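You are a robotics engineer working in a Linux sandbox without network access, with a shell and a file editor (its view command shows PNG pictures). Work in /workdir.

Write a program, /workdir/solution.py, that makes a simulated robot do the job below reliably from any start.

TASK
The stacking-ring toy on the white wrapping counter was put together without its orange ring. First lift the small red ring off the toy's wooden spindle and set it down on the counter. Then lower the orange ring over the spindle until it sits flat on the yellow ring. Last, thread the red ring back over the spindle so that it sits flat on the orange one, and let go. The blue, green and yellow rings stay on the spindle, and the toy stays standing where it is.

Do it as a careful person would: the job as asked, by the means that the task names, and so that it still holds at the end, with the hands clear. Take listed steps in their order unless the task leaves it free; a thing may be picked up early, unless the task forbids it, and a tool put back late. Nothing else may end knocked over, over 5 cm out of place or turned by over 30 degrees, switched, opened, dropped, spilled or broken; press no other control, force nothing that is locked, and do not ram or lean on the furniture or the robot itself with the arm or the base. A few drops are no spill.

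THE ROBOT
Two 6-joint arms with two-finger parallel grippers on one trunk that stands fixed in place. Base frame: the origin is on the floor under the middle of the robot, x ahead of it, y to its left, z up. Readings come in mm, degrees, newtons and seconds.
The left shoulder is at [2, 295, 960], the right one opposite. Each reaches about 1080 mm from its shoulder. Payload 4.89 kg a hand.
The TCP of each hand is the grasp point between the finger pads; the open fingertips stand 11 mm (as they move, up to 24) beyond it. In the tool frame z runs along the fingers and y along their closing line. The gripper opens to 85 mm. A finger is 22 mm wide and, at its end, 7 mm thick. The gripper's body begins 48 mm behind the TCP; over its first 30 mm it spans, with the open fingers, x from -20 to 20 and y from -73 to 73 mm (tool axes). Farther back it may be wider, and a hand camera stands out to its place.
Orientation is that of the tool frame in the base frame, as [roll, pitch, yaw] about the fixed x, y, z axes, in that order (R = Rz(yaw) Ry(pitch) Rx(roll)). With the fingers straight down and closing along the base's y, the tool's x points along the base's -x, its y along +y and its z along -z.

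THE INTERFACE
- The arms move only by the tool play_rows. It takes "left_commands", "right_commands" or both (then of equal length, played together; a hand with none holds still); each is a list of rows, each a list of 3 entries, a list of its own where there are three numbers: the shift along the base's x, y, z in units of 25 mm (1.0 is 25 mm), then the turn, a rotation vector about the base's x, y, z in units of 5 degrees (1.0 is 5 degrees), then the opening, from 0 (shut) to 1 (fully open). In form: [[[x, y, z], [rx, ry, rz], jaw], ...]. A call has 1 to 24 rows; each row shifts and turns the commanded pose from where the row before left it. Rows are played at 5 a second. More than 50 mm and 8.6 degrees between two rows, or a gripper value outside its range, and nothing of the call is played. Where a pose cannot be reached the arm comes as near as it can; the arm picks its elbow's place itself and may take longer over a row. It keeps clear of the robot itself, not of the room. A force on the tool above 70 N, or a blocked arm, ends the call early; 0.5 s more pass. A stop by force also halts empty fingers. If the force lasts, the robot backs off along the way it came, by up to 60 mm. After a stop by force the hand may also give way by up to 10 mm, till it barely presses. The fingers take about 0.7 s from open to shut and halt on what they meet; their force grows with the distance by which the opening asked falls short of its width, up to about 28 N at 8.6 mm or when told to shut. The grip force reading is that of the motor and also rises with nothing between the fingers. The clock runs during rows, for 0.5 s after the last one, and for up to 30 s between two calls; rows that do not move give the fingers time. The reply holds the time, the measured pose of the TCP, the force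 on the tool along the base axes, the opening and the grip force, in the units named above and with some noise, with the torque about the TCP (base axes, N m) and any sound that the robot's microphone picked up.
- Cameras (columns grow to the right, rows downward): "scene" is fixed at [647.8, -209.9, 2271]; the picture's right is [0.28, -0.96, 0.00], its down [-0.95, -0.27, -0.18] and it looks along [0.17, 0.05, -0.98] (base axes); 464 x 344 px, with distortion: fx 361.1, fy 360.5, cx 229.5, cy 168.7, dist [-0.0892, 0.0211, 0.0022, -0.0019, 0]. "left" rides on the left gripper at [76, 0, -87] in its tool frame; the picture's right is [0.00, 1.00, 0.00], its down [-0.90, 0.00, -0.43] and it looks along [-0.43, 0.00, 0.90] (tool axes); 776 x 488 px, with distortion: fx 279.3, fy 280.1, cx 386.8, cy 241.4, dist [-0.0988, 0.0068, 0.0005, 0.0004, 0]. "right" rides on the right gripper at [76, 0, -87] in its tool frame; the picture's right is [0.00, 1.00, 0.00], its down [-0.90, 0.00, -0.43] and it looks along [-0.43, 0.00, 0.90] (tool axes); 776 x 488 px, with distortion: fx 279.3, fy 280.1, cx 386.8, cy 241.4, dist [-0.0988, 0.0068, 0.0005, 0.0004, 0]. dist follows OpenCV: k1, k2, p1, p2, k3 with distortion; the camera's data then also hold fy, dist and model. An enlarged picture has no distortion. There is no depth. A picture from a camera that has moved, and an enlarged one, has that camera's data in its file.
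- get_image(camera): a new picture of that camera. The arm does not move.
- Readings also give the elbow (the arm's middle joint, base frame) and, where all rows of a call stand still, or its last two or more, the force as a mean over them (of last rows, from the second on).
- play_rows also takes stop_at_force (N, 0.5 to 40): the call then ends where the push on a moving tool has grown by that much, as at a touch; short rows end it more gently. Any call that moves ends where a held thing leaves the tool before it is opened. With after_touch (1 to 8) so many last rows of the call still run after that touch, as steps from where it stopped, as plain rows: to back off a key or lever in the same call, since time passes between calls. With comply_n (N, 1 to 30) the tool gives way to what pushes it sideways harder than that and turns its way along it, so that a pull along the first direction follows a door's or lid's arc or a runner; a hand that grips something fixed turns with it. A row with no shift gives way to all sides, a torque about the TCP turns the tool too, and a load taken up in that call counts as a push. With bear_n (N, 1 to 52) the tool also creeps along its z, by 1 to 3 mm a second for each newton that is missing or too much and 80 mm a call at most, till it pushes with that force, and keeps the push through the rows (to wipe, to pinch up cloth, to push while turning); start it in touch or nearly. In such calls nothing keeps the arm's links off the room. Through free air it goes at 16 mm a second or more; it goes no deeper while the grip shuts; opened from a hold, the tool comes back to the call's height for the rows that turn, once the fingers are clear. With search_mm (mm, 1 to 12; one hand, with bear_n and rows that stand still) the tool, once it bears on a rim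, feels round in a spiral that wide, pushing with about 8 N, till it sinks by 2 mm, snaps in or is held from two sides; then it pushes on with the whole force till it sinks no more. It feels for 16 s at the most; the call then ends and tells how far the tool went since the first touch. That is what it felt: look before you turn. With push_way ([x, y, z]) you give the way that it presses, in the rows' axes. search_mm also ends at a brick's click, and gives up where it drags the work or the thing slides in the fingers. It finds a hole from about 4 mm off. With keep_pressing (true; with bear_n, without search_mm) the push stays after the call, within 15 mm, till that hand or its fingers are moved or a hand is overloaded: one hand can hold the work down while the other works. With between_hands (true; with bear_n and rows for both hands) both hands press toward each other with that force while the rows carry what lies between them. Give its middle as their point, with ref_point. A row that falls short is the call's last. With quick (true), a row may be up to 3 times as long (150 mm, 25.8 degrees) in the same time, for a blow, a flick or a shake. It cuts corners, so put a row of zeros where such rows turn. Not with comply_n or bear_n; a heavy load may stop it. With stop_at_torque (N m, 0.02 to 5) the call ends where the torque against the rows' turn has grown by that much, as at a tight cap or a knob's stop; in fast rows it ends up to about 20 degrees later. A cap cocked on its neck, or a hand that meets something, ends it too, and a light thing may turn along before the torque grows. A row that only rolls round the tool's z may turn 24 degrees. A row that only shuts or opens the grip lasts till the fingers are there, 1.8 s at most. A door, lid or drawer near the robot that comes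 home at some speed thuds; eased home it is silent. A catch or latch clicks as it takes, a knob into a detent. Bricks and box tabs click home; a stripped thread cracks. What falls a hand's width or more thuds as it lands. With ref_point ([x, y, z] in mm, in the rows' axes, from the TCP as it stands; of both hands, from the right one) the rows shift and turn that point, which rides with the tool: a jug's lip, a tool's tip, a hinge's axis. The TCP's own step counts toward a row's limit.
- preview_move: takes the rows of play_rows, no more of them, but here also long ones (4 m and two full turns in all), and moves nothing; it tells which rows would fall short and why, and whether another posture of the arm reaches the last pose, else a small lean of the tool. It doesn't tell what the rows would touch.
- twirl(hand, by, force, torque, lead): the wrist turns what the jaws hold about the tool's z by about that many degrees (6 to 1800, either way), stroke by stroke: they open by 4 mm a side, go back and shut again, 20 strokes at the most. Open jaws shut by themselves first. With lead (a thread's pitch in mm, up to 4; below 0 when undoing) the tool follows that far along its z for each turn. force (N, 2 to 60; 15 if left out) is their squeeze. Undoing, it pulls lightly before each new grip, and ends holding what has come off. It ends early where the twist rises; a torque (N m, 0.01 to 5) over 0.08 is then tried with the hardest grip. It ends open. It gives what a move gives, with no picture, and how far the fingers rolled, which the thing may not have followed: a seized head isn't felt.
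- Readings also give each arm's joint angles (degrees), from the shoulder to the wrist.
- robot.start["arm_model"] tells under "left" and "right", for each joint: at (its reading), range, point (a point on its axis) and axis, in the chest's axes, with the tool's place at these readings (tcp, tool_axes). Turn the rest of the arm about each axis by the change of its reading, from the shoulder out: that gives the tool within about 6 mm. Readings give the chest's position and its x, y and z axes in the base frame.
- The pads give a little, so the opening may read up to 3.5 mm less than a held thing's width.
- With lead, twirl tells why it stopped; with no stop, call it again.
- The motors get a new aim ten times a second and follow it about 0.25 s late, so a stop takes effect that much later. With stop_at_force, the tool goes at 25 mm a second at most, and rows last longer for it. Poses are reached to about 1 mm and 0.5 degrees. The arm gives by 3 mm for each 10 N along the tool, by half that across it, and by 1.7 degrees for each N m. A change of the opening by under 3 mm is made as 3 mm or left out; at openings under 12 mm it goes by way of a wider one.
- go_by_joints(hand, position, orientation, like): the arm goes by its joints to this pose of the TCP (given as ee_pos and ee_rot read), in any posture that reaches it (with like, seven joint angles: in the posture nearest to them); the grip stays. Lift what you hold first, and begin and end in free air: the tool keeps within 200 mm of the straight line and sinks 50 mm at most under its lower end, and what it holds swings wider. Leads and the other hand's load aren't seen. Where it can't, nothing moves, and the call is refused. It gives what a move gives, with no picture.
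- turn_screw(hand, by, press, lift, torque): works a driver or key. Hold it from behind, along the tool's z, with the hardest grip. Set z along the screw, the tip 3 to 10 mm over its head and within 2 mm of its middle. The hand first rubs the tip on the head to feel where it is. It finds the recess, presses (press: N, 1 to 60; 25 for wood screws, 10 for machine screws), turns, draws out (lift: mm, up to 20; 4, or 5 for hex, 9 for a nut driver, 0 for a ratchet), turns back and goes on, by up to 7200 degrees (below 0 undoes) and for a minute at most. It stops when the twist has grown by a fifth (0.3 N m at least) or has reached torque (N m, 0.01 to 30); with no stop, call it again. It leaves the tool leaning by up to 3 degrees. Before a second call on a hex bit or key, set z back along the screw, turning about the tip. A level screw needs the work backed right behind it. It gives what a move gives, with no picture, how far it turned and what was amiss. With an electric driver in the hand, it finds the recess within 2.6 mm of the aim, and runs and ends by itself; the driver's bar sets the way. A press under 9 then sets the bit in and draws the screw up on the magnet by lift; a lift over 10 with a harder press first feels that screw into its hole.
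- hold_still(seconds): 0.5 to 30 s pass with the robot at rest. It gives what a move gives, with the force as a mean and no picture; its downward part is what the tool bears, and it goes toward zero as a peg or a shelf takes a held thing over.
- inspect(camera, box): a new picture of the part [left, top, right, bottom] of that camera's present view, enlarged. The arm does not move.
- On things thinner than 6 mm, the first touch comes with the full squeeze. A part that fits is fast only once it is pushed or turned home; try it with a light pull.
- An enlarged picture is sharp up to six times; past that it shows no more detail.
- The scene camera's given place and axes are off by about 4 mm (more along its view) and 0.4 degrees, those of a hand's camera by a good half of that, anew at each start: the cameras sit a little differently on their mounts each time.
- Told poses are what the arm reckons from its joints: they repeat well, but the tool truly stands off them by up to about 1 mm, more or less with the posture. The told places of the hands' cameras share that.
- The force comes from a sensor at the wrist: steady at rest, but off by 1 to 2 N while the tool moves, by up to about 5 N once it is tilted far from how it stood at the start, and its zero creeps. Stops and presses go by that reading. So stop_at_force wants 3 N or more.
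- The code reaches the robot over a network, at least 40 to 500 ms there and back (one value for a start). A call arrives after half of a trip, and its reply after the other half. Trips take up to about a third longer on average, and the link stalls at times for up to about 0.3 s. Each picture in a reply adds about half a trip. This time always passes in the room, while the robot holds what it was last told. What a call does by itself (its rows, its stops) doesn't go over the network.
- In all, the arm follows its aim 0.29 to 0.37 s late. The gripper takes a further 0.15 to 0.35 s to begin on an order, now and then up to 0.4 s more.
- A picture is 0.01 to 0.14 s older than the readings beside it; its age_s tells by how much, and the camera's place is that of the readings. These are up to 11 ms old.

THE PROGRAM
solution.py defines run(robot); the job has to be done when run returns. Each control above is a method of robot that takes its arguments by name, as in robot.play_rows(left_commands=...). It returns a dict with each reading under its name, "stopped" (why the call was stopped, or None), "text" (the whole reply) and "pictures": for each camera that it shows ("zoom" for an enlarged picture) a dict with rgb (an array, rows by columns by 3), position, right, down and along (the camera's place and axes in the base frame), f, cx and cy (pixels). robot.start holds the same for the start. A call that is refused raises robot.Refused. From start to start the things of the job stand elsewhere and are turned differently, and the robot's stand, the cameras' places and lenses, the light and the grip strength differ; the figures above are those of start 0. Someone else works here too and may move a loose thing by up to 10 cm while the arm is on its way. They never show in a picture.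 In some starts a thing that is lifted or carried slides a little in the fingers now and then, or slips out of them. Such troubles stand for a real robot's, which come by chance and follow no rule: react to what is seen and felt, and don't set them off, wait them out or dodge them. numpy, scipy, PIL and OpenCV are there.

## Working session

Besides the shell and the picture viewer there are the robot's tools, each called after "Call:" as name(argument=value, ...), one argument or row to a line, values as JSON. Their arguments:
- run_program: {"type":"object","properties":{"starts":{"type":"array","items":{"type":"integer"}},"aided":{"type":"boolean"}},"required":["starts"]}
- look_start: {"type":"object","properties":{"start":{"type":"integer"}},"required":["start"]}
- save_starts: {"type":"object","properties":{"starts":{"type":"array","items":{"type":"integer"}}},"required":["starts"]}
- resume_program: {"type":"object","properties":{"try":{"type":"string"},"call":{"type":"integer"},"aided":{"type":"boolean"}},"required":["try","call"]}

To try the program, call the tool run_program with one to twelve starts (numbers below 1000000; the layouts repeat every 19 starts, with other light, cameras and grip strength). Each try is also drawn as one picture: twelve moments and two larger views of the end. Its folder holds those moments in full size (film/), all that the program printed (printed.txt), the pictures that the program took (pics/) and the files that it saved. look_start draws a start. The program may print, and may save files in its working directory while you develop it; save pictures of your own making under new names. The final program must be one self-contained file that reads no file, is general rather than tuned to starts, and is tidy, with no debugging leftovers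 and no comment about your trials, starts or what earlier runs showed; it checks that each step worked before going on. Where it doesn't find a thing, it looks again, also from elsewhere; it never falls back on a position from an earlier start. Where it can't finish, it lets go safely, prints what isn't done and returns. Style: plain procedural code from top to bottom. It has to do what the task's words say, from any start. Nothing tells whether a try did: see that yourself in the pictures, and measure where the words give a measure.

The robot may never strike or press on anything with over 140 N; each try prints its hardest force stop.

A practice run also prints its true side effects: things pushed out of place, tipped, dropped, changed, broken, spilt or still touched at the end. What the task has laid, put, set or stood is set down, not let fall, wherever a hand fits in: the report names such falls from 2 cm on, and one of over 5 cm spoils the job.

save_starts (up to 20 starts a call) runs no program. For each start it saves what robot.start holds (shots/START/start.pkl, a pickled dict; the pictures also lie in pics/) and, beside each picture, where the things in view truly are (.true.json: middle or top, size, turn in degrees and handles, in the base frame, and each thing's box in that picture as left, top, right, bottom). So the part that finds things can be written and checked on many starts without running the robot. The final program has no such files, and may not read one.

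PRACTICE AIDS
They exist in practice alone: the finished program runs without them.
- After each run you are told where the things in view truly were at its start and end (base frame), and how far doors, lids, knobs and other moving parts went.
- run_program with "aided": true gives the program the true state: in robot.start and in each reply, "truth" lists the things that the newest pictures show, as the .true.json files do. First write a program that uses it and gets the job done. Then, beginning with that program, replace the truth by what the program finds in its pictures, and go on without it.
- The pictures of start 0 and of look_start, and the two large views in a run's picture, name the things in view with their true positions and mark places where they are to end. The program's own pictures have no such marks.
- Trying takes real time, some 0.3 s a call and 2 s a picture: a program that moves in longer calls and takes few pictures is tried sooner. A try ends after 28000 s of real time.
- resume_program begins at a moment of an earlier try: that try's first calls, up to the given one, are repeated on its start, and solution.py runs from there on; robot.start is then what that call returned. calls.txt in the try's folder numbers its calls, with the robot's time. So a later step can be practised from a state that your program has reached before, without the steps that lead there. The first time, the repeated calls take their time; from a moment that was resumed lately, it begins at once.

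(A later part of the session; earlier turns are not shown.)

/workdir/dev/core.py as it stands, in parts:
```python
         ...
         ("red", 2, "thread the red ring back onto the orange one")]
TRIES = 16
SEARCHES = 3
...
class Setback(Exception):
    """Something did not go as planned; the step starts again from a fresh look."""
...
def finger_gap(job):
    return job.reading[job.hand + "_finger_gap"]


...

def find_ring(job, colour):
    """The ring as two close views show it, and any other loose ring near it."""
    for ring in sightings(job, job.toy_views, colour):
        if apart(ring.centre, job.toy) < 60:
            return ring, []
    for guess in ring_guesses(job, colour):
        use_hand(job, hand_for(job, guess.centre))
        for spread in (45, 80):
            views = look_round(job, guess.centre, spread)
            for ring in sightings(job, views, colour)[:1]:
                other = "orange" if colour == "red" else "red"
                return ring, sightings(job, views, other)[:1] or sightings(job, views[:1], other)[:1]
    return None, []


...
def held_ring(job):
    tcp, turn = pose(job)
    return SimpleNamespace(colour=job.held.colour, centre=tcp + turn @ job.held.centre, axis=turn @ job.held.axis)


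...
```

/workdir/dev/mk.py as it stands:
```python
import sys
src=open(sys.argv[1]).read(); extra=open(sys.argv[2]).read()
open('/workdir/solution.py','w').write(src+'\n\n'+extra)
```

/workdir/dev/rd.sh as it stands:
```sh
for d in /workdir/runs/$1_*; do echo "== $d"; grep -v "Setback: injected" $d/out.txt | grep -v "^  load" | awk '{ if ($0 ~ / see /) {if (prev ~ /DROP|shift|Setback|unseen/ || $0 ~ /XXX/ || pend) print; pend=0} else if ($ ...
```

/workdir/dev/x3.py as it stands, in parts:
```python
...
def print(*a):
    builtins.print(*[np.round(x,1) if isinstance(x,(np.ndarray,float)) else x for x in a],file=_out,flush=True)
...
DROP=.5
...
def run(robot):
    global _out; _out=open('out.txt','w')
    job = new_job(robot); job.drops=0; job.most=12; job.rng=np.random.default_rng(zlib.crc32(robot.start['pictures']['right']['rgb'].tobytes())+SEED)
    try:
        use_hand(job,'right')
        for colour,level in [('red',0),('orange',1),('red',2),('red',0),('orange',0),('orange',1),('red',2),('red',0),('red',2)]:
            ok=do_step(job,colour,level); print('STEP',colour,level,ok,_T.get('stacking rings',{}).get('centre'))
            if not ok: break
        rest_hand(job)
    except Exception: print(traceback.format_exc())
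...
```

Call:
resume_program(
  try="012_start5",
  call=550,
  aided=true,
)

```text
start 5: the program ran to its end; ended at 857 s after 262 calls; force stops 0; side effects: ring toy red tipped; ring toy orange was dropped, not set down; ring toy red was dropped, not set down; picture: runs/014_start5/film.png
truly, at the start (base frame, mm): red ring middle [810.0, -50.0, 988.0], turned -90.0 degrees; wrapping counter top [910.0, -100.0, 900.0], turned -90.0 degrees; orange ring middle [694.0, -61.0, 911.0], turned 174.0 degrees; stacking rings middle [810.0, -50.0, 967.0], turned -90.0 degrees; gift card middle [760.0, -350.0, 900.0], turned -90.0 degrees; yellow ring middle [810.0, -50.0, 967.0], turned -90.0 degrees; green ring middle [810.0, -50.0, 945.0], turned -90.0 degrees
truly, at the end (base frame, mm): red ring middle [810.0, -50.0, 1010.0], turned 118.0 degrees; wrapping counter top [910.0, -100.0, 900.0], turned -90.0 degrees; orange ring middle [811.0, -50.0, 988.0], turned -134.0 degrees; stacking rings middle [810.0, -50.0, 967.0], turned -90.0 degrees
truly, parts that move: ink pad lid turns from 0 (shut) to 180 (open) degrees: 179.3 at the start, 179.3 to 179.3 on the way, 179.3 at the end; top wrapping unit drawer slides from 0 (shut) to 475 (open) mm: 0 at the start, 0 to 0 on the way, 0 at the end; second wrapping unit drawer slides from 0 (shut) to 475 (open) mm: 0 at the start, 0 to 0 on the way, 0 at the end
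```

```bash
cd /workdir && cat runs/014_start5/out.txt | cut -c1-170
```

```text
645.4 right see red [ 989.8 -184.4  926.7] 88 0.7 rel [ 180. -135.   27.] others 1 red* [990.0, -186.0, 927.0] 90
  shift
672.1 right see red [ 972.7 -181.6  926.3] 89 0.7 rel [ 163. -132.   27.] others 1 red* [973.0, -183.0, 927.0] 90
  shift
698.9 right see red [ 955.4 -180.   927.4] 89 0.7 rel [ 146. -131.   28.] others 1 red* [956.0, -181.0, 927.0] 90
  shift
725.7 right see red [ 939.8 -178.   927.2] 89 0.7 rel [ 130. -128.   27.] others 1 red* [940.0, -179.0, 927.0] 90
  shift
752.8 right see red [ 922.1 -177.3  927.8] 89 0.7 rel [ 113. -128.   28.] others 1 red* [923.0, -178.0, 927.0] 90
  take right 76 25
789.3 right see red [ 726.1 -175.9  911.7] 2 0.9 rel [ -83. -126.   12.] others 1 red* [726.0, -177.0, 911.0] 180
  take right 40 40
Setback: the red ring slipped out of the fingers
818.6 right see red [ 724.8 -175.4  911.2] 2 0.9 rel [ -85. -126.   12.] others 1 red* [726.0, -177.0, 911.0] 180
  take right 40 40
849.3 right see red [ 809.4  -50.  1009.7] 4 1.0 rel [ -0.  -0. 110.] others 0 red* [810.0, -50.0, 1010.0] 180
STEP red 2 True [810.0, -50.0, 967.0]
```

```bash
cd /workdir && sed -i 's/^TRIES = 16/TRIES = 24/' dev/core.py && python - <<'E'
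s=open('dev/x3.py').read()
a=s.index('DROP=.5'); b=s.index('def find_ring')
s=s[:a]+'''DROP=.3
_play=play
def play(job,steps,touch=None):
    if job.held and not touch and job.drops<job.most and len(steps)>3 and job.rng.random()<DROP:
        k=job.rng.integers(1,min(len(steps),16)); gap=finger_gap(job); c=job.held.colour; job.drops+=1
        rows=[[(a/25).tolist(),(b/5).tolist(),0] for a,b in steps[:k]]+[[[0,0,0],[0,0,0],(gap+8)/85]]*5
        job.reading=job.robot.play_rows(**{job.hand+'_commands':rows}); at=held_ring(job).centre-job.toy; job.held=None
        print('DROP',c,at.round()); raise Setback('injected')
    return _play(job,steps,touch)
'''+s[b:]
s=s.replace("[('red',0),('orange',1),('red',2),('red',0),('orange',0),('orange',1),('red',2),('red',0),('red',2)]","[('red',0),('orange',1),('red',2),('red',0),('orange',0),('orange',1),('red',2)]").replace('job.most=12','job.most=7')
open('dev/x5.py','w').write(s)
E
python dev/mk.py dev/core.py dev/x5.py
```

```text
(no output)
```

Call:
run_program(
  starts=[1,6,9,10,21,17],
  aided=true,
)

```text
start 1: the program ran to its end; ended at 653 s after 507 calls; force stops 0; side effects: ring toy red was dropped, not set down; ring toy orange was dropped, not set down; picture: runs/015_start1/film.png
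truly, at the start (base frame, mm): red ring middle [810.0, 0.0, 988.0], turned -90.0 degrees; wrapping counter top [910.0, -50.0, 900.0], turned -90.0 degrees; orange ring middle [648.0, -70.0, 911.0], turned -88.0 degrees; stacking rings middle [810.0, 0.0, 967.0], turned -90.0 degrees; gift card middle [760.0, -300.0, 900.0], turned -90.0 degrees; yellow ring middle [810.0, 0.0, 967.0], turned -90.0 degrees; green ring middle [810.0, 0.0, 945.0], turned -90.0 degrees
truly, at the end (base frame, mm): red ring middle [809.0, -1.0, 1010.0], turned -94.0 degrees; wrapping counter top [910.0, -50.0, 900.0], turned -90.0 degrees; orange ring middle [810.0, 0.0, 988.0], turned -58.0 degrees; stacking rings middle [810.0, 0.0, 967.0], turned -90.0 degrees
truly, parts that move: top wrapping unit drawer slides from 0 (shut) to 475 (open) mm: 0 at the start, 0 to 0 on the way, 0 at the end; ink pad lid turns from 0 (shut) to 180 (open) degrees: 179.3 at the start, 179.3 to 179.3 on the way, 179.3 at the end; second wrapping unit drawer slides from 0 (shut) to 475 (open) mm: 0 at the start, 0 to 0 on the way, 0 at the end

start 6: the program ran to its end; ended at 578 s after 470 calls; force stops 0; side effects: ring toy red was dropped, not set down; ring toy orange was dropped, not set down; picture: runs/015_start6/film.png
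truly, at the start (base frame, mm): red ring middle [910.0, -50.0, 988.0], turned -90.0 degrees; wrapping counter top [1010.0, -100.0, 900.0], turned -90.0 degrees; orange ring middle [758.0, 109.0, 911.0], turned -133.0 degrees; stacking rings middle [910.0, -50.0, 967.0], turned -90.0 degrees
truly, at the end (base frame, mm): red ring middle [911.0, -48.0, 1010.0], turned -135.0 degrees; wrapping counter top [1010.0, -100.0, 900.0], turned -90.0 degrees; orange ring middle [910.0, -48.0, 988.0], turned -131.0 degrees; stacking rings middle [910.0, -50.0, 967.0], turned -90.0 degrees
truly, parts that move: top wrapping unit drawer slides from 0 (shut) to 475 (open) mm: 0 at the start, 0 to 0 on the way, 0 at the end; ink pad lid turns from 0 (shut) to 180 (open) degrees: 179.3 at the start, 179.3 to 179.3 on the way, 179.3 at the end; second wrapping unit drawer slides from 0 (shut) to 475 (open) mm: 0 at the start, 0 to 0 on the way, 0 at the end

start 9: the program ran to its end; ended at 449 s after 351 calls; force stops 0; side effects: ring toy red was dropped, not set down; red ring was let fall 5 cm into its place; picture: runs/015_start9/film.png
truly, at the start (base frame, mm): red ring middle [860.0, -100.0, 988.0], turned -90.0 degrees; wrapping counter top [960.0, -150.0, 900.0], turned -90.0 degrees; orange ring middle [699.0, 46.0, 911.0], turned -49.0 degrees; stacking rings middle [860.0, -100.0, 967.0], turned -90.0 degrees
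truly, at the end (base frame, mm): red ring middle [859.0, -100.0, 1010.0], turned -110.0 degrees; wrapping counter top [960.0, -150.0, 900.0], turned -90.0 degrees; orange ring middle [860.0, -99.0, 988.0], turned -51.0 degrees; stacking rings middle [860.0, -100.0, 967.0], turned -90.0 degrees
truly, parts that move: top wrapping unit drawer slides from 0 (shut) to 475 (open) mm: 0 at the start, 0 to 0 on the way, 0 at the end; ink pad lid turns from 0 (shut) to 180 (open) degrees: 179.3 at the start, 179.3 to 179.3 on the way, 179.3 at the end; second wrapping unit drawer slides from 0 (shut) to 475 (open) mm: 0 at the start, 0 to 0 on the way, 0 at the end

start 10: the program ran to its end; ended at 543 s after 449 calls; force stops 0; side effects: none; picture: runs/015_start10/film.png
truly, at the start (base frame, mm): red ring middle [810.0, -50.0, 988.0], turned -90.0 degrees; wrapping counter top [910.0, -100.0, 900.0], turned -90.0 degrees; orange ring middle [742.0, -170.0, 911.0], turned 5.0 degrees; stacking rings middle [810.0, -50.0, 967.0], turned -90.0 degrees; gift card middle [760.0, -350.0, 900.0], turned -90.0 degrees; scrap of brown paper middle [730.0, -561.0, 905.0], its own corners [[664.0, -527.0, 901.0], [715.0, -633.0, 900.0], [796.0, -594.0, 900.0], [745.0, -488.0, 901.0]], 100% lying open
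truly, at the end (base frame, mm): red ring middle [810.0, -50.0, 1010.0], turned -97.0 degrees; wrapping counter top [910.0, -100.0, 900.0], turned -90.0 degrees; orange ring middle [810.0, -49.0, 988.0], turned 50.0 degrees; stacking rings middle [810.0, -50.0, 967.0], turned -90.0 degrees
truly, parts that move: top wrapping unit drawer slides from 0 (shut) to 475 (open) mm: 0 at the start, 0 to 0 on the way, 0 at the end; ink pad lid turns from 0 (shut) to 180 (open) degrees: 179.3 at the start, 179.3 to 179.3 on the way, 179.3 at the end; second wrapping unit drawer slides from 0 (shut) to 475 (open) mm: 0 at the start, 0 to 0 on the way, 0 at the end

start 21: the program ran to its end; ended at 752 s after 588 calls; force stops 0; side effects: red ring was let fall 5 cm into its place; picture: runs/015_start21/film.png
truly, at the start (base frame, mm): red ring middle [910.0, -50.0, 988.0], turned -90.0 degrees; wrapping counter top [1010.0, -100.0, 900.0], turned -90.0 degrees; orange ring middle [759.0, 73.0, 911.0], turned -60.0 degrees; stacking rings middle [910.0, -50.0, 967.0], turned -90.0 degrees
truly, at the end (base frame, mm): red ring middle [911.0, -50.0, 1010.0], turned -100.0 degrees; wrapping counter top [1010.0, -100.0, 900.0], turned -90.0 degrees; orange ring middle [910.0, -50.0, 988.0], turned -65.0 degrees; stacking rings middle [910.0, -50.0, 967.0], turned -90.0 degrees
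truly, parts that move: top wrapping unit drawer slides from 0 (shut) to 475 (open) mm: 0 at the start, 0 to 0 on the way, 0 at the end; ink pad lid turns from 0 (shut) to 180 (open) degrees: 179.3 at the start, 179.3 to 179.3 on the way, 179.3 at the end; second wrapping unit drawer slides from 0 (shut) to 475 (open) mm: 0 at the start, 0 to 0 on the way, 0 at the end

start 17: the program ran to its end; ended at 631 s after 521 calls; force stops 0; side effects: none; picture: runs/015_start17/film.png
truly, at the start (base frame, mm): red ring middle [860.0, -50.0, 988.0], turned -90.0 degrees; wrapping counter top [960.0, -100.0, 900.0], turned -90.0 degrees; orange ring middle [705.0, -142.0, 911.0], turned -5.0 degrees; stacking rings middle [860.0, -50.0, 967.0], turned -90.0 degrees
truly, at the end (base frame, mm): red ring middle [860.0, -50.0, 1010.0], turned -99.0 degrees; wrapping counter top [960.0, -100.0, 900.0], turned -90.0 degrees; orange ring middle [859.0, -50.0, 988.0], turned 36.0 degrees; stacking rings middle [860.0, -50.0, 967.0], turned -90.0 degrees
truly, parts that move: top wrapping unit drawer slides from 0 (shut) to 475 (open) mm: 0 at the start, 0 to 0 on the way, 0 at the end; ink pad lid turns from 0 (shut) to 180 (open) degrees: 179.3 at the start, 179.3 to 179.3 on the way, 179.3 at the end; second wrapping unit drawer slides from 0 (shut) to 475 (open) mm: 0 at the start, 0 to 0 on the way, 0 at the end
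```

```bash
cd /workdir && bash dev/rd.sh 015
```

```text
== /workdir/runs/015_start1
DROP red [ -1. -97. 168.]
49.9 right see red [791.1 -83.1 918.6] 13 0.9 rel [-18. -84. 18.] others 1 red* [792, -85, 917] 14
 take right 55 40
DROP orange [ 0. -65. 167.]
137.1 right see orange [ 816.9 -152.3 911. ] 2 0.9 rel [ 7. -153. 11.] others 1 orange* [817, -154, 911] 180
 take right 39 40
DROP orange [ -0. -130. 50.]
170.7 right see orange [ 808.6 -129.4 911. ] 2 0.9 rel [ -1. -131. 11.] others 1 orange* [809, -131, 911] 180
 take right 41 40
DROP orange [ -0. -131. 9.]
202.9 right see orange [ 808.7 -129. 910.6] 3 0.9 rel [ -1. -130. 10.] others 1 orange* [809, -131, 911] 180
 take right 41 40
DROP red [ -0. -130. 166.]
285.7 right see red [ 804.2 -129.6 912. ] 3 0.9 rel [ -5. -131. 13.] others 1 red* [805, -131, 911] 0
 take right 41 40
DROP red [ 1. -130. 90.]
319.9 right see red [ 822.9 -134.5 911.8] 3 0.9 rel [ 14. -135. 12.] others 1 red* [823, -136, 911] 0
 take right 41 40
Setback: the red ring slipped out of the fingers
353 right see red [ 819.6 -132.6 912.1] 3 0.9 rel [ 10. -134. 13.] others 1 red* [820, -134, 911] 0
 take right 41 40
DROP red [ 6. -130. 51.]
385.8 right see red [ 823.8 -128.9 911.9] 2 0.9 rel [ 15. -130. 12.] others 1 red* [824, -130, 911] 0
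 take right 41 40
Setback: the orange ring slipped out of the fingers
512.8 right see orange [ 800.3 -289.5 911.1] 4 0.9 rel [ -9. -291. 11.] others 1 orange* [800, -291, 911] 1
 take right 30 40
STEP red 2 True [810.0, 0.0, 967.0]
== /workdir/runs/015_start10
DROP red [ 37. -124. 50.]
48.9 right see red [ 846.4 -171.5 911.8] 3 0.9 rel [ 37. -122. 12.] others 1 red* [847, -173, 911] 0
 take right 38 40
DROP orange [ -80. -115. 49.]
256.5 right see orange [ 726.8 -165.9 910.9] 1 0.9 rel [ -83. -117. 11.] others 1 orange* [728, -168, 911] 0
 take right 41 40
DROP orange [ -1. -130. 89.]
334.8 right see orange [ 807.7 -180. 911. ] 3 0.9 rel [ -2. -131. 11.] others 1 orange* [808, -182, 911] 0
 take right 38 40
DROP orange [ 0. -130. 49.]
365.4 right see orange [ 805. -181.1 911. ] 3 0.9 rel [ -4. -132. 11.] others 1 orange* [806, -183, 911] 0
 take right 38 40
DROP orange [ -3. -130. 49.]
395.9 right see orange [ 794.2 -181.1 910.7] 2 0.9 rel [ -15. -132. 10.] others 1 orange* [795, -183, 911] 0
 take right 38 40
DROP orange [ -0. -131. 167.]
428.1 right see orange [ 810.2 -182.8 910.5] 2 0.9 rel [ 1. -133. 10.] others 1 orange* [811, -185, 911] 0
 take right 38 40
DROP orange [ -0. -130. 89.]
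460.2 right see orange [ 814.5 -193.8 910.4] 2 0.9 rel [ 5. -144. 10.] others 1 orange* [815, -196, 911] 0
 take right 37 40
STEP red 2 True [810.0, -50.0, 967.0]
== /workdir/runs/015_start17
Setback: the orange ring slipped out of the fingers
96 right see orange [ 702. -135.9 910.6] 1 0.9 rel [-157. -86. 10.] others 1 orange* [704, -137, 911] 0
 take right 44 40
DROP orange [ -0. -97. 167.]
129.6 right see orange [ 853.5 -163.8 910.7] 2 0.9 rel [ -6. -114. 10.] others 1 orange* [855, -165, 911] 0
 take right 38 40
DROP red [108. -91. 30.]
203.7 right see red [ 963.3 -140. 912.2] 3 0.9 rel [104. -90. 12.] others 1 red* [965, -141, 911] 0
 take right 37 40
DROP red [ 37. -125. 50.]
234.8 right see red [ 894. -173.4 911.7] 2 0.9 rel [ 35. -124. 12.] others 1 red* [895, -175, 911] 0
 take right 36 40
Setback: the red ring slipped out of the fingers
304.8 right see red [ 829.9 -225.4 912.2] 2 0.9 rel [ -30. -176. 13.] others 1 red* [831, -227, 911] 0
 take right 34 40
Setback: the orange ring slipped out of the fingers
372 right see orange [857. -49.4 988.3] 1 0.8 rel [-2. 0. 88.] others 0 orange* [858, -50, 988] 0
DROP orange [ -0. -129. 129.]
455.1 right see orange [ 820.6 -187.8 911.2] 2 0.9 rel [ -39. -138. 11.] others 1 orange* [822, -189, 911] 0
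 take right 37 40
DROP orange [ 0. -131. 50.]
486.1 right see orange [ 864.6 -184.6 911.5] 2 0.9 rel [ 5. -135. 11.] others 1 orange* [866, -186, 911] 0
 take right 36 40
Setback: the orange ring slipped out of the fingers
516.2 right see orange [ 864.3 -184.1 911. ] 2 0.9 rel [ 5. -135. 10.] others 1 orange* [865, -186, 911] 0
 take right 36 40
DROP red [107. -90. 50.]
590.7 right see red [ 964.6 -138.2 911.4] 3 0.9 rel [106. -88. 11.] others 1 red* [966, -140, 911] 0
 take right 37 40
STEP red 2 True [860.0, -50.0, 967.0]
== /workdir/runs/015_start21
DROP red [ 0. -130. 90.]
186.3 right see red [ 914.8 -181.1 912.8] 1 0.9 rel [ 4. -131. 12.] others 1 red* [913, -181, 911] 0
 take right 36 40
DROP red [ 3. -130. 50.]
218.6 right see red [ 902.6 -170.6 913.1] 1 0.9 rel [ -8. -120. 13.] others 1 red* [901, -171, 911] 0
 take right 36 40
DROP red [ 0. -130. 89.]
252.1 right see red [ 910. -179.4 912.7] 1 0.9 rel [ -1. -129. 12.] others 1 red* [908, -180, 911] 0
 take right 36 40
DROP red [ 0. -130. 50.]
284.6 right see red [ 897.8 -162.7 912.3] 1 0.9 rel [ -13. -112. 13.] others 1 red* [896, -163, 911] 0
 take right 37 40
Setback: the red ring slipped out of the fingers
316.6 right see red [ 893.5 -167.8 913.2] 1 0.9 rel [ -17. -117. 13.] others 1 red* [892, -168, 911] 0
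 take right 37 40
DROP red [ -0. 1. 169.]
345.4 right see red [ 911.3 -47.6 1010.6] 5 1 rel [ 1. 3. 110.] others 0 red* [911, -47, 1010] 0
DROP red [ -1. -130. 50.]
411.1 right see red [ 910.2 -183.3 913.3] 1 0.9 rel [ -0. -133. 13.] others 1 red* [909, -184, 911] 0
 take right 36 40
DROP orange [ -1. -130. 167.]
539.1 right see orange [ 899.6 -146.5 911.7] 2 0.9 rel [-12. -96. 11.] others 1 orange* [898, -147, 911] 0
 take right 58 40
Setback: the orange ring slipped out of the fingers
570.1 right see orange [ 899.5 -147.8 912.1] 1 0.9 rel [-11. -97. 11.] others 1 orange* [898, -148, 911] 0
 take right 58 40
Setback: the orange ring slipped out of the fingers
602.1 right see orange [ 914.3 -182.5 911.9] 1 0.9 rel [ 3. -132. 10.] others 1 orange* [913, -183, 911] 0
 take right 36 40
Setback: the orange ring slipped out of the fingers
632.9 right see orange [ 919.4 -189. 911.7] 1 0.9 rel [ 9. -139. 10.] others 1 orange* [918, -189, 911] 0
 take right 35 40
Setback: the orange ring slipped out of the fingers
664.2 right see orange [ 921.5 -187.4 911.8] 1 0.9 rel [ 11. -137. 11.] others 1 orange* [920, -188, 911] 0
 take right 35 40
STEP red 2 True [910.0, -50.0, 967.0]
== /workdir/runs/015_start6
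DROP red [ 0. -131. 50.]
181 right see red [ 907.7 -181.2 911.3] 2 0.9 rel [ -1. -131. 12.] others 1 red* [909, -182, 911] 0
 take right 36 40
DROP red [ -0. -74. 163.]
247.5 right see red [ 944.6 -255.1 911.7] 2 0.9 rel [ 36. -205. 13.] others 1 red* [946, -256, 911] 0
 take right 31 40
DROP orange [ -1. -97. 167.]
320.5 right see orange [ 905.9 -149.5 910.6] 2 0.9 rel [ -3. -100. 11.] others 1 orange* [907, -150, 911] 0
 take right 58 40
Setback: the orange ring slipped out of the fingers
349.9 right see orange [ 902. -150. 910.7] 2 0.9 rel [ -7. -100. 11.] others 1 orange* [903, -151, 911] 0
 take right 58 40
DROP orange [ 0. -130. 127.]
427.9 right see orange [ 909. -181.9 910.4] 2 0.9 rel [ -0. -132. 11.] others 1 orange* [910, -183, 911] 0
 take right 36 40
DROP orange [ -0. -130. 89.]
459.6 right see orange [ 907.7 -185. 910.7] 1 0.9 rel [ -1. -136. 11.] others 1 orange* [909, -186, 911] 0
 take right 35 40
DROP red [ 0. -33. 168.]
536.4 right see red [1030.2 -204.8 911.5] 2 0.9 rel [ 121. -155. 12.] others 1 red* [1032, -205, 911] 0
 take right 33 40
STEP red 2 True [910.0, -50.0, 967.0]
== /workdir/runs/015_start9
DROP red [ -0. -130. 89.]
181.6 right see red [ 850.5 -203.9 912.8] 3 0.9 rel [ -9. -105. 12.] others 1 red* [851, -206, 911] 0
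 take right 45 40
DROP red [ -0. 1. 168.]
210 right see red [ 858.7 -98.8 1010.3] 4 1 rel [ -0. -0. 110.] others 0 red* [860, -100, 1010] 0
DROP red [100. -83. 51.]
408.2 right see red [ 962.8 -186. 913.3] 3 0.9 rel [104. -88. 13.] others 1 red* [963, -188, 911] 0
 take right 45 40
STEP red 2 True [860.0, -100.0, 967.0]
```

```bash
cd /workdir && awk 'length>120' dev/core.py; sed -n '/^def is_level/,$p' dev/core.py; python - <<'E'
import ast,re
src=open('/workdir/dev/core.py').read()
t=ast.parse(src)
names=[n.name for n in t.body if isinstance(n,ast.FunctionDef)]+[x.id for n in t.body if isinstance(n,ast.Assign) for x in ast.walk(n.targets[0]) if isinstance(x,ast.Name)]
print([n for n in names if len(re.findall(r'\b'+n+r'\b',src))<2])
E
```

```text
def is_level(ring):
    return tilt_of(ring) < 14


def is_on_edge(axis):
    return abs(axis[2]) < .4


def is_threaded(job, ring):
    return apart(ring.centre, job.toy) < 9 and ring.centre[2] < job.toy[2] + SPINDLE_TOP and tilt_of(ring) < 30


def seat_height(job, level):
    return job.toy[2] + (YELLOW_LEVEL + level * THICK if level else THICK / 2)


def in_place(job, ring, level):
    return (is_level(ring) and abs(ring.centre[2] - seat_height(job, level)) < 6
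            and is_threaded(job, ring) == (level > 0))


# ---------------------------------------------------------------- handling

def choose_posture(job, points, gap, depth, rings, axis=None):
    """A hand and tool axes that bring the pads to all the points without meeting anything, or None.

    With an axis, the fingers also have to close square to it. A ring on its edge is taken with steep
    fingers, so that it tips over when the hand leans to set it down.
    """
    leans, swings = ((LEAN, 0), (50, 60), (25, 70), (10, 80)), range(10, 95, 10)
    if axis is not None and is_on_edge(axis):
        leans, swings = ((0, 0), (12, 30), (25, 60)), range(-70, 115, 10)
    choices = []
    for hand in SIDE:
        for lean, lean_cost in leans:
            for swing in swings:
                turn = facing(hand, points[0], swing, lean)
                tcps = [point - turn @ pad_point(0 if axis is None else gap - 16, turn, depth) for point in points]
                room = min(clearance(job, tcp + hand_hull(gap) @ turn.T, rings) for tcp in tcps)
                skew = 0 if axis is None else abs(turn[:, 1] @ axis)
                cost = lean_cost + abs(swing - 20) / 2 + 40 * (hand != job.hand) + 200 * skew - 5 * min(room, 12)
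                cost += 100 * sum(norm(twist_between(turn, blocked)) < 18 for blocked in job.blocked)
                if room > 2 and skew < .25:
                    choices.append((cost, hand, turn, tcps))
    for _, hand, turn, tcps in sorted(choices, key=lambda choice: choice[0]):
        if all(reaches(job, hand, at_height(tcp, safe_height(job)), turn) for tcp in tcps):
            return hand, turn
    return None


def shift_ring(job, ring, rings):
    """With shut fingers, draw a ring into the open by its hole, or by its top if it stands on edge."""
    open_place = job.toy + 1.3 * BERTH * heading(-80 * SIDE[job.hand])

    def promise(way):
        room = min(clearance(job, ring.centre + length * way + RADIUS[ring.colour] * circle(UP, 16), rings)
                   for length in (25, 60))
        return min(room, 20) - apart(ring.centre + 60 * way, open_place) / 6

    for way in sorted(circle(UP, 12), key=promise, reverse=True)[:5]:
        posture = choose_posture(job, [ring.centre, ring.centre + 60 * way], 0, 0, rings)
        if posture:
            hand, turn = posture
            use_hand(job, hand)
            tcp = ring.centre - turn @ pad_point(0, turn, 0)
            travel(job, tcp, turn)
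            set_gap(job, 0)
            move(job, tcp + 50 * UP, turn)
            if move(job, tcp, turn, touch=3) and not is_on_edge(ring.axis):
                move(job, pose(job)[0] + 1.5 * UP)
            move(job, pose(job)[0] + 60 * way, touch=6)
            rise(job)
            return
    raise Setback(f"neither hand can get at the {ring.colour} ring")


def take(job, ring, turn):
    """Go down round the ring, looking at it on the way, and shut the fingers on it."""
    width = 2 * RADIUS[ring.colour]
    pad = pad_point(width, turn, 9.)
    centre, axis = ring.centre, UP if is_level(ring) else ring.axis
    travel(job, centre - turn @ pad, turn)
    job.jaw = min(1., (width + 16) / FULL_GAP)
    for height in (60, 28, 0):
        target = centre - turn @ pad + height * UP
        if move(job, target, turn, pace=20., touch=None if height else 4) and pose(job)[0][2] > target[2] + 3:
            job.blocked.append(turn)
            raise Setback("the fingers met something on the way down")
        seen = fit_ring([look(job)], ring.colour, centre, axis)
        if not seen or apart(seen.centre, centre) > (12 if height else 4):
            raise Setback(f"the {ring.colour} ring is no longer where it was")
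        centre = seen.centre
    set_gap(job, 0)
    wait(job, 2)
    if abs(finger_gap(job) - width) > 6:
        raise Setback(f"the fingers did not get hold of the {ring.colour} ring")
    job.held = SimpleNamespace(colour=ring.colour, centre=pad, axis=turn.T @ axis)
    check_hold(job)


def held_ring(job):
    tcp, turn = pose(job)
    return SimpleNamespace(colour=job.held.colour, centre=tcp + turn @ job.held.centre, axis=turn @ job.held.axis)


def levelness(job, lean):
    """The cosine of the held ring's tilt when the hand leans by so much."""
    return abs(tool_axes(0, lean)[2] @ job.held.axis)


def check_hold(job):
    """Measure anew how the ring sits between the fingers, since it may slide in them. Gives the view."""
    view, ring = look(job), held_ring(job)
    seen = fit_ring([view], ring.colour, ring.centre, ring.axis)
    if not seen or norm(seen.centre - ring.centre) > 22:
        wait(job, 1)
        raise Setback(f"the {ring.colour} ring sits badly in the fingers")
    tcp, turn = pose(job)
    job.held.centre = turn.T @ (seen.centre - tcp)
    return view


def check_toy(job, view):
    yellow = fit_ring([view], "yellow", job.toy + YELLOW_LEVEL * UP, UP)
    if not yellow or apart(yellow.centre, job.toy) > 10:
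        job.toy_moved = True
        raise Setback("the toy is no longer where it was")


def carry(job, path, turn=None, touch=None):
    """Like move, but for the middle of the held ring."""
    offset = (pose(job)[1] if turn is None else turn) @ job.held.centre
    return move(job, np.array(path) - offset, turn, pace=40., touch=touch)


def height_over(job, top):
    """The height at which the held ring passes over a top, even if it slides to the very fingertips."""
    tcp, turn = pose(job)
    ring = held_ring(job)
    lowest = (tcp + turn @ pad_point(finger_gap(job), turn, 0))[2]
    return job.toy[2] + top + ring.centre[2] - lowest + half_height(ring) + THICK / 2 + 2


def beside_toy(job):
    """The place on the working hand's side where rings go up to the spindle and come down from it."""
    return job.toy + BERTH * heading(-90 * SIDE[job.hand])


def way_off_toy(job):
    """Feel the held ring up to the top of the spindle. Gives the path on from there, to beside the toy."""
    line = job.toy if is_threaded(job, held_ring(job)) else held_ring(job).centre
    top = job.toy[2] + SPINDLE_TOP - 3
    for _ in range(3):
        height = held_ring(job).centre[2]
        if height < top - 8:
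            if carry(job, [at_height(line, height + 6), at_height(line, top)], touch=5):
                raise Setback(f"the {job.held.colour} ring catches on the toy")
            check_hold(job)
    above = at_height(line, max(height_over(job, SPINDLE_TOP), held_ring(job).centre[2] + 15))
    return [above, above, at_height(beside_toy(job), above[2])]


def carry_round_toy(job, place, turn):
    """Carry the held ring to above a place: low and round the toy where there is room, else over it."""
    centre = held_ring(job).centre
    path = way_off_toy(job) if apart(centre, job.toy) < 60 else [centre]
    start = path[-1]
    first = bearing(start - job.toy)
    sweep = (bearing(place - job.toy) - first + 180) % 360 - 180
    arc = [job.toy + BERTH * heading(first + part * sweep) for part in np.linspace(0, 1, 2 + int(abs(sweep) / 20))]
    height = height_over(job, 18)
    hull = hand_hull(finger_gap(job)) - job.held.centre
    room = min(clearance(job, at_height(point, height) + hull @ axes.T, [])
               for point in arc + [place] for axes in (pose(job)[1], turn))
    if room < 8 or (start[2] > height and not is_bare(job.toy_views, at_height(start, job.toy[2]), 35)):
        arc, height = [], height_over(job, SPINDLE_TOP + 10)
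    carry(job, path + [at_height(point, height) for point in [start, start] + arc + [place]], turn)


def lower(job, place, height):
    """Lower the held ring at a place. Tells how far above the given height it came to bear, or None."""
    if not carry(job, at_height(place, height - 10), touch=4):
        return None
    check_hold(job)
    return held_ring(job).centre[2] - height


def let_go(job):
    job.held = None
    set_gap(job, max(finger_gap(job), 2 * RADIUS["red"]) + 16)
    rise(job)


def free_spots(job, lean):
    """Bare places on the counter near the toy that the working hand can get to, the handiest first."""
    for distance in (140, 190):
        for angle in (40, 55, 125, 70, 145, 90, 110):
            spot = job.toy + distance * heading(-angle * SIDE[job.hand])
            turn = facing(job.hand, spot, lean=lean)
            if is_bare(job.toy_views, spot, 55) and reaches(job, job.hand, at_height(spot, safe_height(job)), turn):
                yield spot, turn


def set_down(job):
    """Lower the held ring onto a free place and let go. Tells whether it lay flat on the counter by then."""
    lean = max((LEAN, 55), key=lambda lean: levelness(job, lean))
    for spot, turn in free_spots(job, lean):
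        carry_round_toy(job, spot, turn)
        above = lower(job, spot, seat_height(job, 0))
        if above is not None:
            let_go(job)
            return above < 6
    raise Setback("there is no free place on the counter")


def thread(job, level):
    """Bring the held ring over the spindle, lower it until the ring beneath bears it, and let go."""
    if not is_threaded(job, held_ring(job)):
        turn = facing(job.hand, job.toy)
        carry_round_toy(job, beside_toy(job), turn)
        carry(job, at_height(beside_toy(job), height_over(job, SPINDLE_TOP)), turn)
        check_toy(job, check_hold(job))
        carry(job, at_height(job.toy, height_over(job, SPINDLE_TOP)), turn)
    for _ in range(3):
        above = lower(job, job.toy, seat_height(job, level))
        if above is not None and above < 6:
            let_go(job)
            return
        carry(job, held_ring(job).centre + 15 * UP, touch=5)
        check_hold(job)
        carry(job, at_height(job.toy, held_ring(job).centre[2]))
    raise Setback(f"the {job.held.colour} ring does not come to rest where it should")


def bring_ring(job, ring, others, level):
    """One try at getting a ring to its level. Tells whether it was laid there."""
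    if is_threaded(job, ring):
        posture = job.hand, facing(job.hand, job.toy)
    else:
        posture = choose_posture(job, [ring.centre], 2 * RADIUS[ring.colour] + 16, 9., others,
                                 UP if is_level(ring) else ring.axis)
    if posture is None:
        shift_ring(job, ring, others)
        return False
    hand, turn = posture
    use_hand(job, hand)
    if job.toy_hand != hand and not find_toy(job):
        return False
    take(job, ring, turn)
    if level and levelness(job, LEAN) > .995:
        thread(job, level)
        return True
    return set_down(job) and not level


def recover(job):
    """Leave the hand empty and clear. A held ring goes to a free place, or failing that straight down."""
    if job.held and not job.toy_moved and not is_threaded(job, held_ring(job)):
        try:
            set_down(job)
        except Setback as setback:
            print("Setback:", setback)
    try:
        if job.held:
            carry(job, at_height(held_ring(job).centre, job.toy[2]), touch=4)
    except Setback as setback:
        print("Setback:", setback)
    job.toy_moved = False
    let_go(job)


def do_step(job, colour, level):
    """Bring a ring to its level and see that it is there. Tells whether that worked."""
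    laid, searches = False, 0
    for _ in range(TRIES):
        try:
            ring, others = find_ring(job, colour) if find_toy(job) else (None, [])
            if ring is None:
                searches += 1
                if searches == SEARCHES:
                    print(f"The toy or the {colour} ring is nowhere to be seen.")
                    return False
                continue
            if laid and in_place(job, ring, level):
                return True
            laid = False
            laid = bring_ring(job, ring, others, level)
        except Setback as setback:
            print("Setback:", setback)
            recover(job)
    return False


def new_job(robot):
    return SimpleNamespace(robot=robot, reading=robot.start, hand="left", jaw=1., held=None, blocked=[],
                           toy=None, toy_views=[], toy_hand=None, toy_moved=False,
                           shift={hand: np.zeros(3) for hand in SIDE}, trust={hand: .6 for hand in SIDE})


def run(robot):
    job = new_job(robot)
    undone = list(STEPS)
    try:
        use_hand(job, "right")
        while undone and do_step(job, *undone[0][:2]):
            undone.pop(0)
        rest_hand(job)
    except Setback as setback:
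        print("Stopped:", setback)
    if undone:
        print("Not done:", "; ".join(words for _, _, words in undone))
    else:
        print("Done: the orange ring sits on the yellow one and the red ring on top.")
['run']
```

```bash
cd /workdir && cp dev/core.py solution.py && cp dev/core.py dev/core_v11.py && md5sum solution.py
```

```text
d8fc4228b1d138b2e6e285778e9812b5  solution.py
```

Call:
run_program(
  starts=[31,32,33,34,35,36,37,38,39,40,41,42],
)

```text
start 31: the program ran to its end; ended at 176 s after 116 calls; force stops 0; side effects: none; picture: runs/016_start31/film.png
truly, at the start (base frame, mm): red ring middle [860.0, 0.0, 988.0], turned -90.0 degrees; wrapping counter top [960.0, -50.0, 900.0], turned -90.0 degrees; orange ring middle [723.0, 58.0, 911.0], turned 144.0 degrees; stacking rings middle [860.0, 0.0, 967.0], turned -90.0 degrees
truly, at the end (base frame, mm): red ring middle [860.0, 0.0, 1010.0], turned -95.0 degrees; wrapping counter top [960.0, -50.0, 900.0], turned -90.0 degrees; orange ring middle [860.0, 0.0, 988.0], turned 131.0 degrees; stacking rings middle [860.0, 0.0, 967.0], turned -90.0 degrees
truly, parts that move: top wrapping unit drawer slides from 0 (shut) to 475 (open) mm: 0 at the start, 0 to 0 on the way, 0 at the end; ink pad lid turns from 0 (shut) to 180 (open) degrees: 179.3 at the start, 179.3 to 179.3 on the way, 179.3 at the end; second wrapping unit drawer slides from 0 (shut) to 475 (open) mm: 0 at the start, 0 to 0 on the way, 0 at the end
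Done: the orange ring sits on the yellow one and the red ring on top.

start 32: the program ran to its end; ended at 141 s after 116 calls; force stops 0; side effects: none; picture: runs/016_start32/film.png
truly, at the start (base frame, mm): red ring middle [810.0, -50.0, 988.0], turned -90.0 degrees; wrapping counter top [910.0, -100.0, 900.0], turned -90.0 degrees; orange ring middle [657.0, -139.0, 911.0], turned 35.0 degrees; stacking rings middle [810.0, -50.0, 967.0], turned -90.0 degrees
truly, at the end (base frame, mm): red ring middle [810.0, -51.0, 1010.0], turned -91.0 degrees; wrapping counter top [910.0, -100.0, 900.0], turned -90.0 degrees; orange ring middle [810.0, -49.0, 988.0], turned 36.0 degrees; stacking rings middle [810.0, -50.0, 967.0], turned -90.0 degrees
truly, parts that move: top wrapping unit drawer slides from 0 (shut) to 475 (open) mm: 0 at the start, 0 to 0 on the way, 0 at the end; ink pad lid turns from 0 (shut) to 180 (open) degrees: 179.3 at the start, 179.3 to 179.3 on the way, 179.3 at the end; second wrapping unit drawer slides from 0 (shut) to 475 (open) mm: 0 at the start, 0 to 0 on the way, 0 at the end
Done: the orange ring sits on the yellow one and the red ring on top.

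start 33: the program ran to its end; ended at 153 s after 116 calls; force stops 0; side effects: none; picture: runs/016_start33/film.png
truly, at the start (base frame, mm): red ring middle [860.0, 0.0, 988.0], turned -90.0 degrees; wrapping counter top [960.0, -50.0, 900.0], turned -90.0 degrees; orange ring middle [746.0, 69.0, 911.0], turned 74.0 degrees; stacking rings middle [860.0, 0.0, 967.0], turned -90.0 degrees
truly, at the end (base frame, mm): red ring middle [861.0, -1.0, 1010.0], turned -90.0 degrees; wrapping counter top [960.0, -50.0, 900.0], turned -90.0 degrees; orange ring middle [860.0, 0.0, 988.0], turned 66.0 degrees; stacking rings middle [860.0, 0.0, 967.0], turned -90.0 degrees
truly, parts that move: top wrapping unit drawer slides from 0 (shut) to 475 (open) mm: 0 at the start, 0 to 0 on the way, 0 at the end; ink pad lid turns from 0 (shut) to 180 (open) degrees: 179.3 at the start, 179.3 to 179.3 on the way, 179.3 at the end; second wrapping unit drawer slides from 0 (shut) to 475 (open) mm: 0 at the start, 0 to 0 on the way, 0 at the end
Done: the orange ring sits on the yellow one and the red ring on top.

start 34: the program ran to its end; ended at 142 s after 116 calls; force stops 0; side effects: none; picture: runs/016_start34/film.png
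truly, at the start (base frame, mm): red ring middle [810.0, 0.0, 988.0], turned -90.0 degrees; wrapping counter top [910.0, -50.0, 900.0], turned -90.0 degrees; orange ring middle [641.0, -22.0, 911.0], turned -172.0 degrees; stacking rings middle [810.0, 0.0, 967.0], turned -90.0 degrees; yellow ring middle [810.0, 0.0, 967.0], turned -90.0 degrees; green ring middle [810.0, 0.0, 945.0], turned -90.0 degrees
truly, at the end (base frame, mm): red ring middle [810.0, -1.0, 1010.0], turned -93.0 degrees; wrapping counter top [910.0, -50.0, 900.0], turned -90.0 degrees; orange ring middle [810.0, 0.0, 988.0], turned -177.0 degrees; stacking rings middle [810.0, 0.0, 967.0], turned -90.0 degrees
truly, parts that move: top wrapping unit drawer slides from 0 (shut) to 475 (open) mm: 0 at the start, 0 to 0 on the way, 0 at the end; ink pad lid turns from 0 (shut) to 180 (open) degrees: 179.3 at the start, 179.3 to 179.3 on the way, 179.3 at the end; second wrapping unit drawer slides from 0 (shut) to 475 (open) mm: 0 at the start, 0 to 0 on the way, 0 at the end
Done: the orange ring sits on the yellow one and the red ring on top.

start 35: the program ran to its end; ended at 228 s after 134 calls; force stops 0; side effects: none; picture: runs/016_start35/film.png
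truly, at the start (base frame, mm): red ring middle [910.0, 0.0, 988.0], turned -90.0 degrees; wrapping counter top [1010.0, -50.0, 900.0], turned -90.0 degrees; orange ring middle [748.0, 257.0, 911.0], turned -121.0 degrees; stacking rings middle [910.0, 0.0, 967.0], turned -90.0 degrees
truly, at the end (base frame, mm): red ring middle [909.0, 1.0, 1010.0], turned -91.0 degrees; wrapping counter top [1010.0, -50.0, 900.0], turned -90.0 degrees; orange ring middle [910.0, 0.0, 988.0], turned -134.0 degrees; stacking rings middle [910.0, 0.0, 967.0], turned -90.0 degrees
truly, parts that move: top wrapping unit drawer slides from 0 (shut) to 475 (open) mm: 0 at the start, 0 to 0 on the way, 0 at the end; ink pad lid turns from 0 (shut) to 180 (open) degrees: 179.3 at the start, 179.3 to 179.3 on the way, 179.3 at the end; second wrapping unit drawer slides from 0 (shut) to 475 (open) mm: 0 at the start, 0 to 0 on the way, 0 at the end
Done: the orange ring sits on the yellow one and the red ring on top.

start 36: the program ran to its end; ended at 312 s after 201 calls; force stops 0; side effects: none; picture: runs/016_start36/film.png
truly, at the start (base frame, mm): red ring middle [860.0, -50.0, 988.0], turned -90.0 degrees; wrapping counter top [960.0, -100.0, 900.0], turned -90.0 degrees; orange ring middle [705.0, -142.0, 911.0], turned -5.0 degrees; stacking rings middle [860.0, -50.0, 967.0], turned -90.0 degrees; gift card middle [810.0, -350.0, 900.0], turned -90.0 degrees; scrap of brown paper middle [780.0, -561.0, 905.0], its own corners [[714.0, -527.0, 901.0], [765.0, -633.0, 900.0], [846.0, -594.0, 900.0], [795.0, -488.0, 901.0]], 100% lying open
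truly, at the end (base frame, mm): red ring middle [860.0, -50.0, 1010.0], turned 8.0 degrees; wrapping counter top [960.0, -100.0, 900.0], turned -90.0 degrees; orange ring middle [861.0, -50.0, 988.0], turned 9.0 degrees; stacking rings middle [860.0, -50.0, 967.0], turned -90.0 degrees
truly, parts that move: top wrapping unit drawer slides from 0 (shut) to 475 (open) mm: 0 at the start, 0 to 0 on the way, 0 at the end; ink pad lid turns from 0 (shut) to 180 (open) degrees: 179.3 at the start, 179.3 to 179.3 on the way, 179.3 at the end; second wrapping unit drawer slides from 0 (shut) to 475 (open) mm: 0 at the start, 0 to 0 on the way, 0 at the end
Setback: the red ring slipped out of the fingers
Setback: the red ring slipped out of the fingers
Setback: the orange ring slipped out of the fingers
Done: the orange ring sits on the yellow one and the red ring on top.

start 37: the program ran to its end; ended at 166 s after 116 calls; force stops 0; side effects: none; picture: runs/016_start37/film.png
truly, at the start (base frame, mm): red ring middle [860.0, 0.0, 988.0], turned -90.0 degrees; wrapping counter top [960.0, -50.0, 900.0], turned -90.0 degrees; orange ring middle [733.0, 44.0, 911.0], turned 70.0 degrees; stacking rings middle [860.0, 0.0, 967.0], turned -90.0 degrees
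truly, at the end (base frame, mm): red ring middle [860.0, 0.0, 1010.0], turned -91.0 degrees; wrapping counter top [960.0, -50.0, 900.0], turned -90.0 degrees; orange ring middle [860.0, 0.0, 988.0], turned 53.0 degrees; stacking rings middle [860.0, 0.0, 967.0], turned -90.0 degrees
truly, parts that move: top wrapping unit drawer slides from 0 (shut) to 475 (open) mm: 0 at the start, 0 to 0 on the way, 0 at the end; ink pad lid turns from 0 (shut) to 180 (open) degrees: 179.3 at the start, 179.3 to 179.3 on the way, 179.3 at the end; second wrapping unit drawer slides from 0 (shut) to 475 (open) mm: 0 at the start, 0 to 0 on the way, 0 at the end
Done: the orange ring sits on the yellow one and the red ring on top.

start 38: the program ran to its end; ended at 220 s after 171 calls; force stops 0; side effects: none; picture: runs/016_start38/film.png
truly, at the start (base frame, mm): red ring middle [910.0, 0.0, 988.0], turned -90.0 degrees; wrapping counter top [1010.0, -50.0, 900.0], turned -90.0 degrees; orange ring middle [752.0, -28.0, 911.0], turned -178.0 degrees; stacking rings middle [910.0, 0.0, 967.0], turned -90.0 degrees
truly, at the end (base frame, mm): red ring middle [910.0, 1.0, 1010.0], turned -93.0 degrees; wrapping counter top [1010.0, -50.0, 900.0], turned -90.0 degrees; orange ring middle [910.0, 0.0, 988.0], turned -176.0 degrees; stacking rings middle [910.0, 0.0, 967.0], turned -90.0 degrees
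truly, parts that move: top wrapping unit drawer slides from 0 (shut) to 475 (open) mm: 0 at the start, 0 to 0 on the way, 0 at the end; ink pad lid turns from 0 (shut) to 180 (open) degrees: 179.3 at the start, 179.3 to 179.3 on the way, 179.3 at the end; second wrapping unit drawer slides from 0 (shut) to 475 (open) mm: 0 at the start, 0 to 0 on the way, 0 at the end
Setback: the orange ring slipped out of the fingers
Setback: the orange ring slipped out of the fingers
Done: the orange ring sits on the yellow one and the red ring on top.

start 39: the program ran to its end; ended at 194 s after 142 calls; force stops 0; side effects: none; picture: runs/016_start39/film.png
truly, at the start (base frame, mm): red ring middle [810.0, 0.0, 988.0], turned -90.0 degrees; wrapping counter top [910.0, -50.0, 900.0], turned -90.0 degrees; orange ring middle [648.0, -70.0, 911.0], turned -88.0 degrees; stacking rings middle [810.0, 0.0, 967.0], turned -90.0 degrees; gift card middle [760.0, -300.0, 900.0], turned -90.0 degrees
truly, at the end (base frame, mm): red ring middle [809.0, -2.0, 1010.0], turned -95.0 degrees; wrapping counter top [910.0, -50.0, 900.0], turned -90.0 degrees; orange ring middle [809.0, 0.0, 988.0], turned -93.0 degrees; stacking rings middle [810.0, 0.0, 967.0], turned -90.0 degrees
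truly, parts that move: top wrapping unit drawer slides from 0 (shut) to 475 (open) mm: 0 at the start, 0 to 0 on the way, 0 at the end; ink pad lid turns from 0 (shut) to 180 (open) degrees: 179.3 at the start, 179.3 to 179.3 on the way, 179.3 at the end; second wrapping unit drawer slides from 0 (shut) to 475 (open) mm: 0 at the start, 0 to 0 on the way, 0 at the end
Setback: the red ring slipped out of the fingers
Done: the orange ring sits on the yellow one and the red ring on top.

start 40: the program ran to its end; ended at 207 s after 134 calls; force stops 0; side effects: none; picture: runs/016_start40/film.png
truly, at the start (base frame, mm): red ring middle [910.0, -50.0, 988.0], turned -90.0 degrees; wrapping counter top [1010.0, -100.0, 900.0], turned -90.0 degrees; orange ring middle [759.0, 73.0, 911.0], turned -60.0 degrees; stacking rings middle [910.0, -50.0, 967.0], turned -90.0 degrees
truly, at the end (base frame, mm): red ring middle [909.0, -49.0, 1010.0], turned -90.0 degrees; wrapping counter top [1010.0, -100.0, 900.0], turned -90.0 degrees; orange ring middle [910.0, -50.0, 988.0], turned -63.0 degrees; stacking rings middle [910.0, -50.0, 967.0], turned -90.0 degrees
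truly, parts that move: top wrapping unit drawer slides from 0 (shut) to 475 (open) mm: 0 at the start, 0 to 0 on the way, 0 at the end; ink pad lid turns from 0 (shut) to 180 (open) degrees: 179.3 at the start, 179.3 to 179.3 on the way, 179.3 at the end; second wrapping unit drawer slides from 0 (shut) to 475 (open) mm: 0 at the start, 0 to 0 on the way, 0 at the end
Done: the orange ring sits on the yellow one and the red ring on top.

start 41: the program ran to its end; ended at 146 s after 116 calls; force stops 0; side effects: none; picture: runs/016_start41/film.png
truly, at the start (base frame, mm): red ring middle [910.0, -50.0, 988.0], turned -90.0 degrees; wrapping counter top [1010.0, -100.0, 900.0], turned -90.0 degrees; orange ring middle [766.0, 38.0, 911.0], turned 159.0 degrees; stacking rings middle [910.0, -50.0, 967.0], turned -90.0 degrees
truly, at the end (base frame, mm): red ring middle [909.0, -50.0, 1010.0], turned -91.0 degrees; wrapping counter top [1010.0, -100.0, 900.0], turned -90.0 degrees; orange ring middle [910.0, -50.0, 988.0], turned 150.0 degrees; stacking rings middle [910.0, -50.0, 967.0], turned -90.0 degrees
truly, parts that move: top wrapping unit drawer slides from 0 (shut) to 475 (open) mm: 0 at the start, 0 to 0 on the way, 0 at the end; ink pad lid turns from 0 (shut) to 180 (open) degrees: 179.3 at the start, 179.3 to 179.3 on the way, 179.3 at the end; second wrapping unit drawer slides from 0 (shut) to 475 (open) mm: 0 at the start, 0 to 0 on the way, 0 at the end; cleaning cupboard door turns from 0 (shut) to 108 (open) degrees: 0 at the start, 0 to 0 on the way, 0 at the end
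Done: the orange ring sits on the yellow one and the red ring on top.

start 42: the program ran to its end; ended at 185 s after 116 calls; force stops 0; side effects: none; picture: runs/016_start42/film.png
truly, at the start (base frame, mm): red ring middle [910.0, -50.0, 988.0], turned -90.0 degrees; wrapping counter top [1010.0, -100.0, 900.0], turned -90.0 degrees; orange ring middle [746.0, -145.0, 911.0], turned 177.0 degrees; stacking rings middle [910.0, -50.0, 967.0], turned -90.0 degrees
truly, at the end (base frame, mm): red ring middle [910.0, -50.0, 1010.0], turned -99.0 degrees; wrapping counter top [1010.0, -100.0, 900.0], turned -90.0 degrees; orange ring middle [911.0, -50.0, 988.0], turned 179.0 degrees; stacking rings middle [910.0, -50.0, 967.0], turned -90.0 degrees
truly, parts that move: top wrapping unit drawer slides from 0 (shut) to 475 (open) mm: 0 at the start, 0 to 0 on the way, 0 at the end; ink pad lid turns from 0 (shut) to 180 (open) degrees: 179.3 at the start, 179.3 to 179.3 on the way, 179.3 at the end; second wrapping unit drawer slides from 0 (shut) to 475 (open) mm: 0 at the start, 0 to 0 on the way, 0 at the end
Done: the orange ring sits on the yellow one and the red ring on top.
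```

```bash
cd /workdir && for d in runs/016_*; do echo "== $d: $(cat $d/printed.txt | tr '\n' '|' | cut -c1-600)"; done
```

```text
== runs/016_start31: Done: the orange ring sits on the yellow one and the red ring on top.|
== runs/016_start32: Done: the orange ring sits on the yellow one and the red ring on top.|
== runs/016_start33: Done: the orange ring sits on the yellow one and the red ring on top.|
== runs/016_start34: Done: the orange ring sits on the yellow one and the red ring on top.|
== runs/016_start35: Done: the orange ring sits on the yellow one and the red ring on top.|
== runs/016_start36: Setback: the red ring slipped out of the fingers|Setback: the red ring slipped out of the fingers|Setback: the orange ring slipped out of the fingers|Done: the orange ring sits on the yellow one and the red ring on top.|
== runs/016_start37: Done: the orange ring sits on the yellow one and the red ring on top.|
== runs/016_start38: Setback: the orange ring slipped out of the fingers|Setback: the orange ring slipped out of the fingers|Done: the orange ring sits on the yellow one and the red ring on top.|
== runs/016_start39: Setback: the red ring slipped out of the fingers|Done: the orange ring sits on the yellow one and the red ring on top.|
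== runs/016_start40: Done: the orange ring sits on the yellow one and the red ring on top.|
== runs/016_start41: Done: the orange ring sits on the yellow one and the red ring on top.|
== runs/016_start42: Done: the orange ring sits on the yellow one and the red ring on top.|
```

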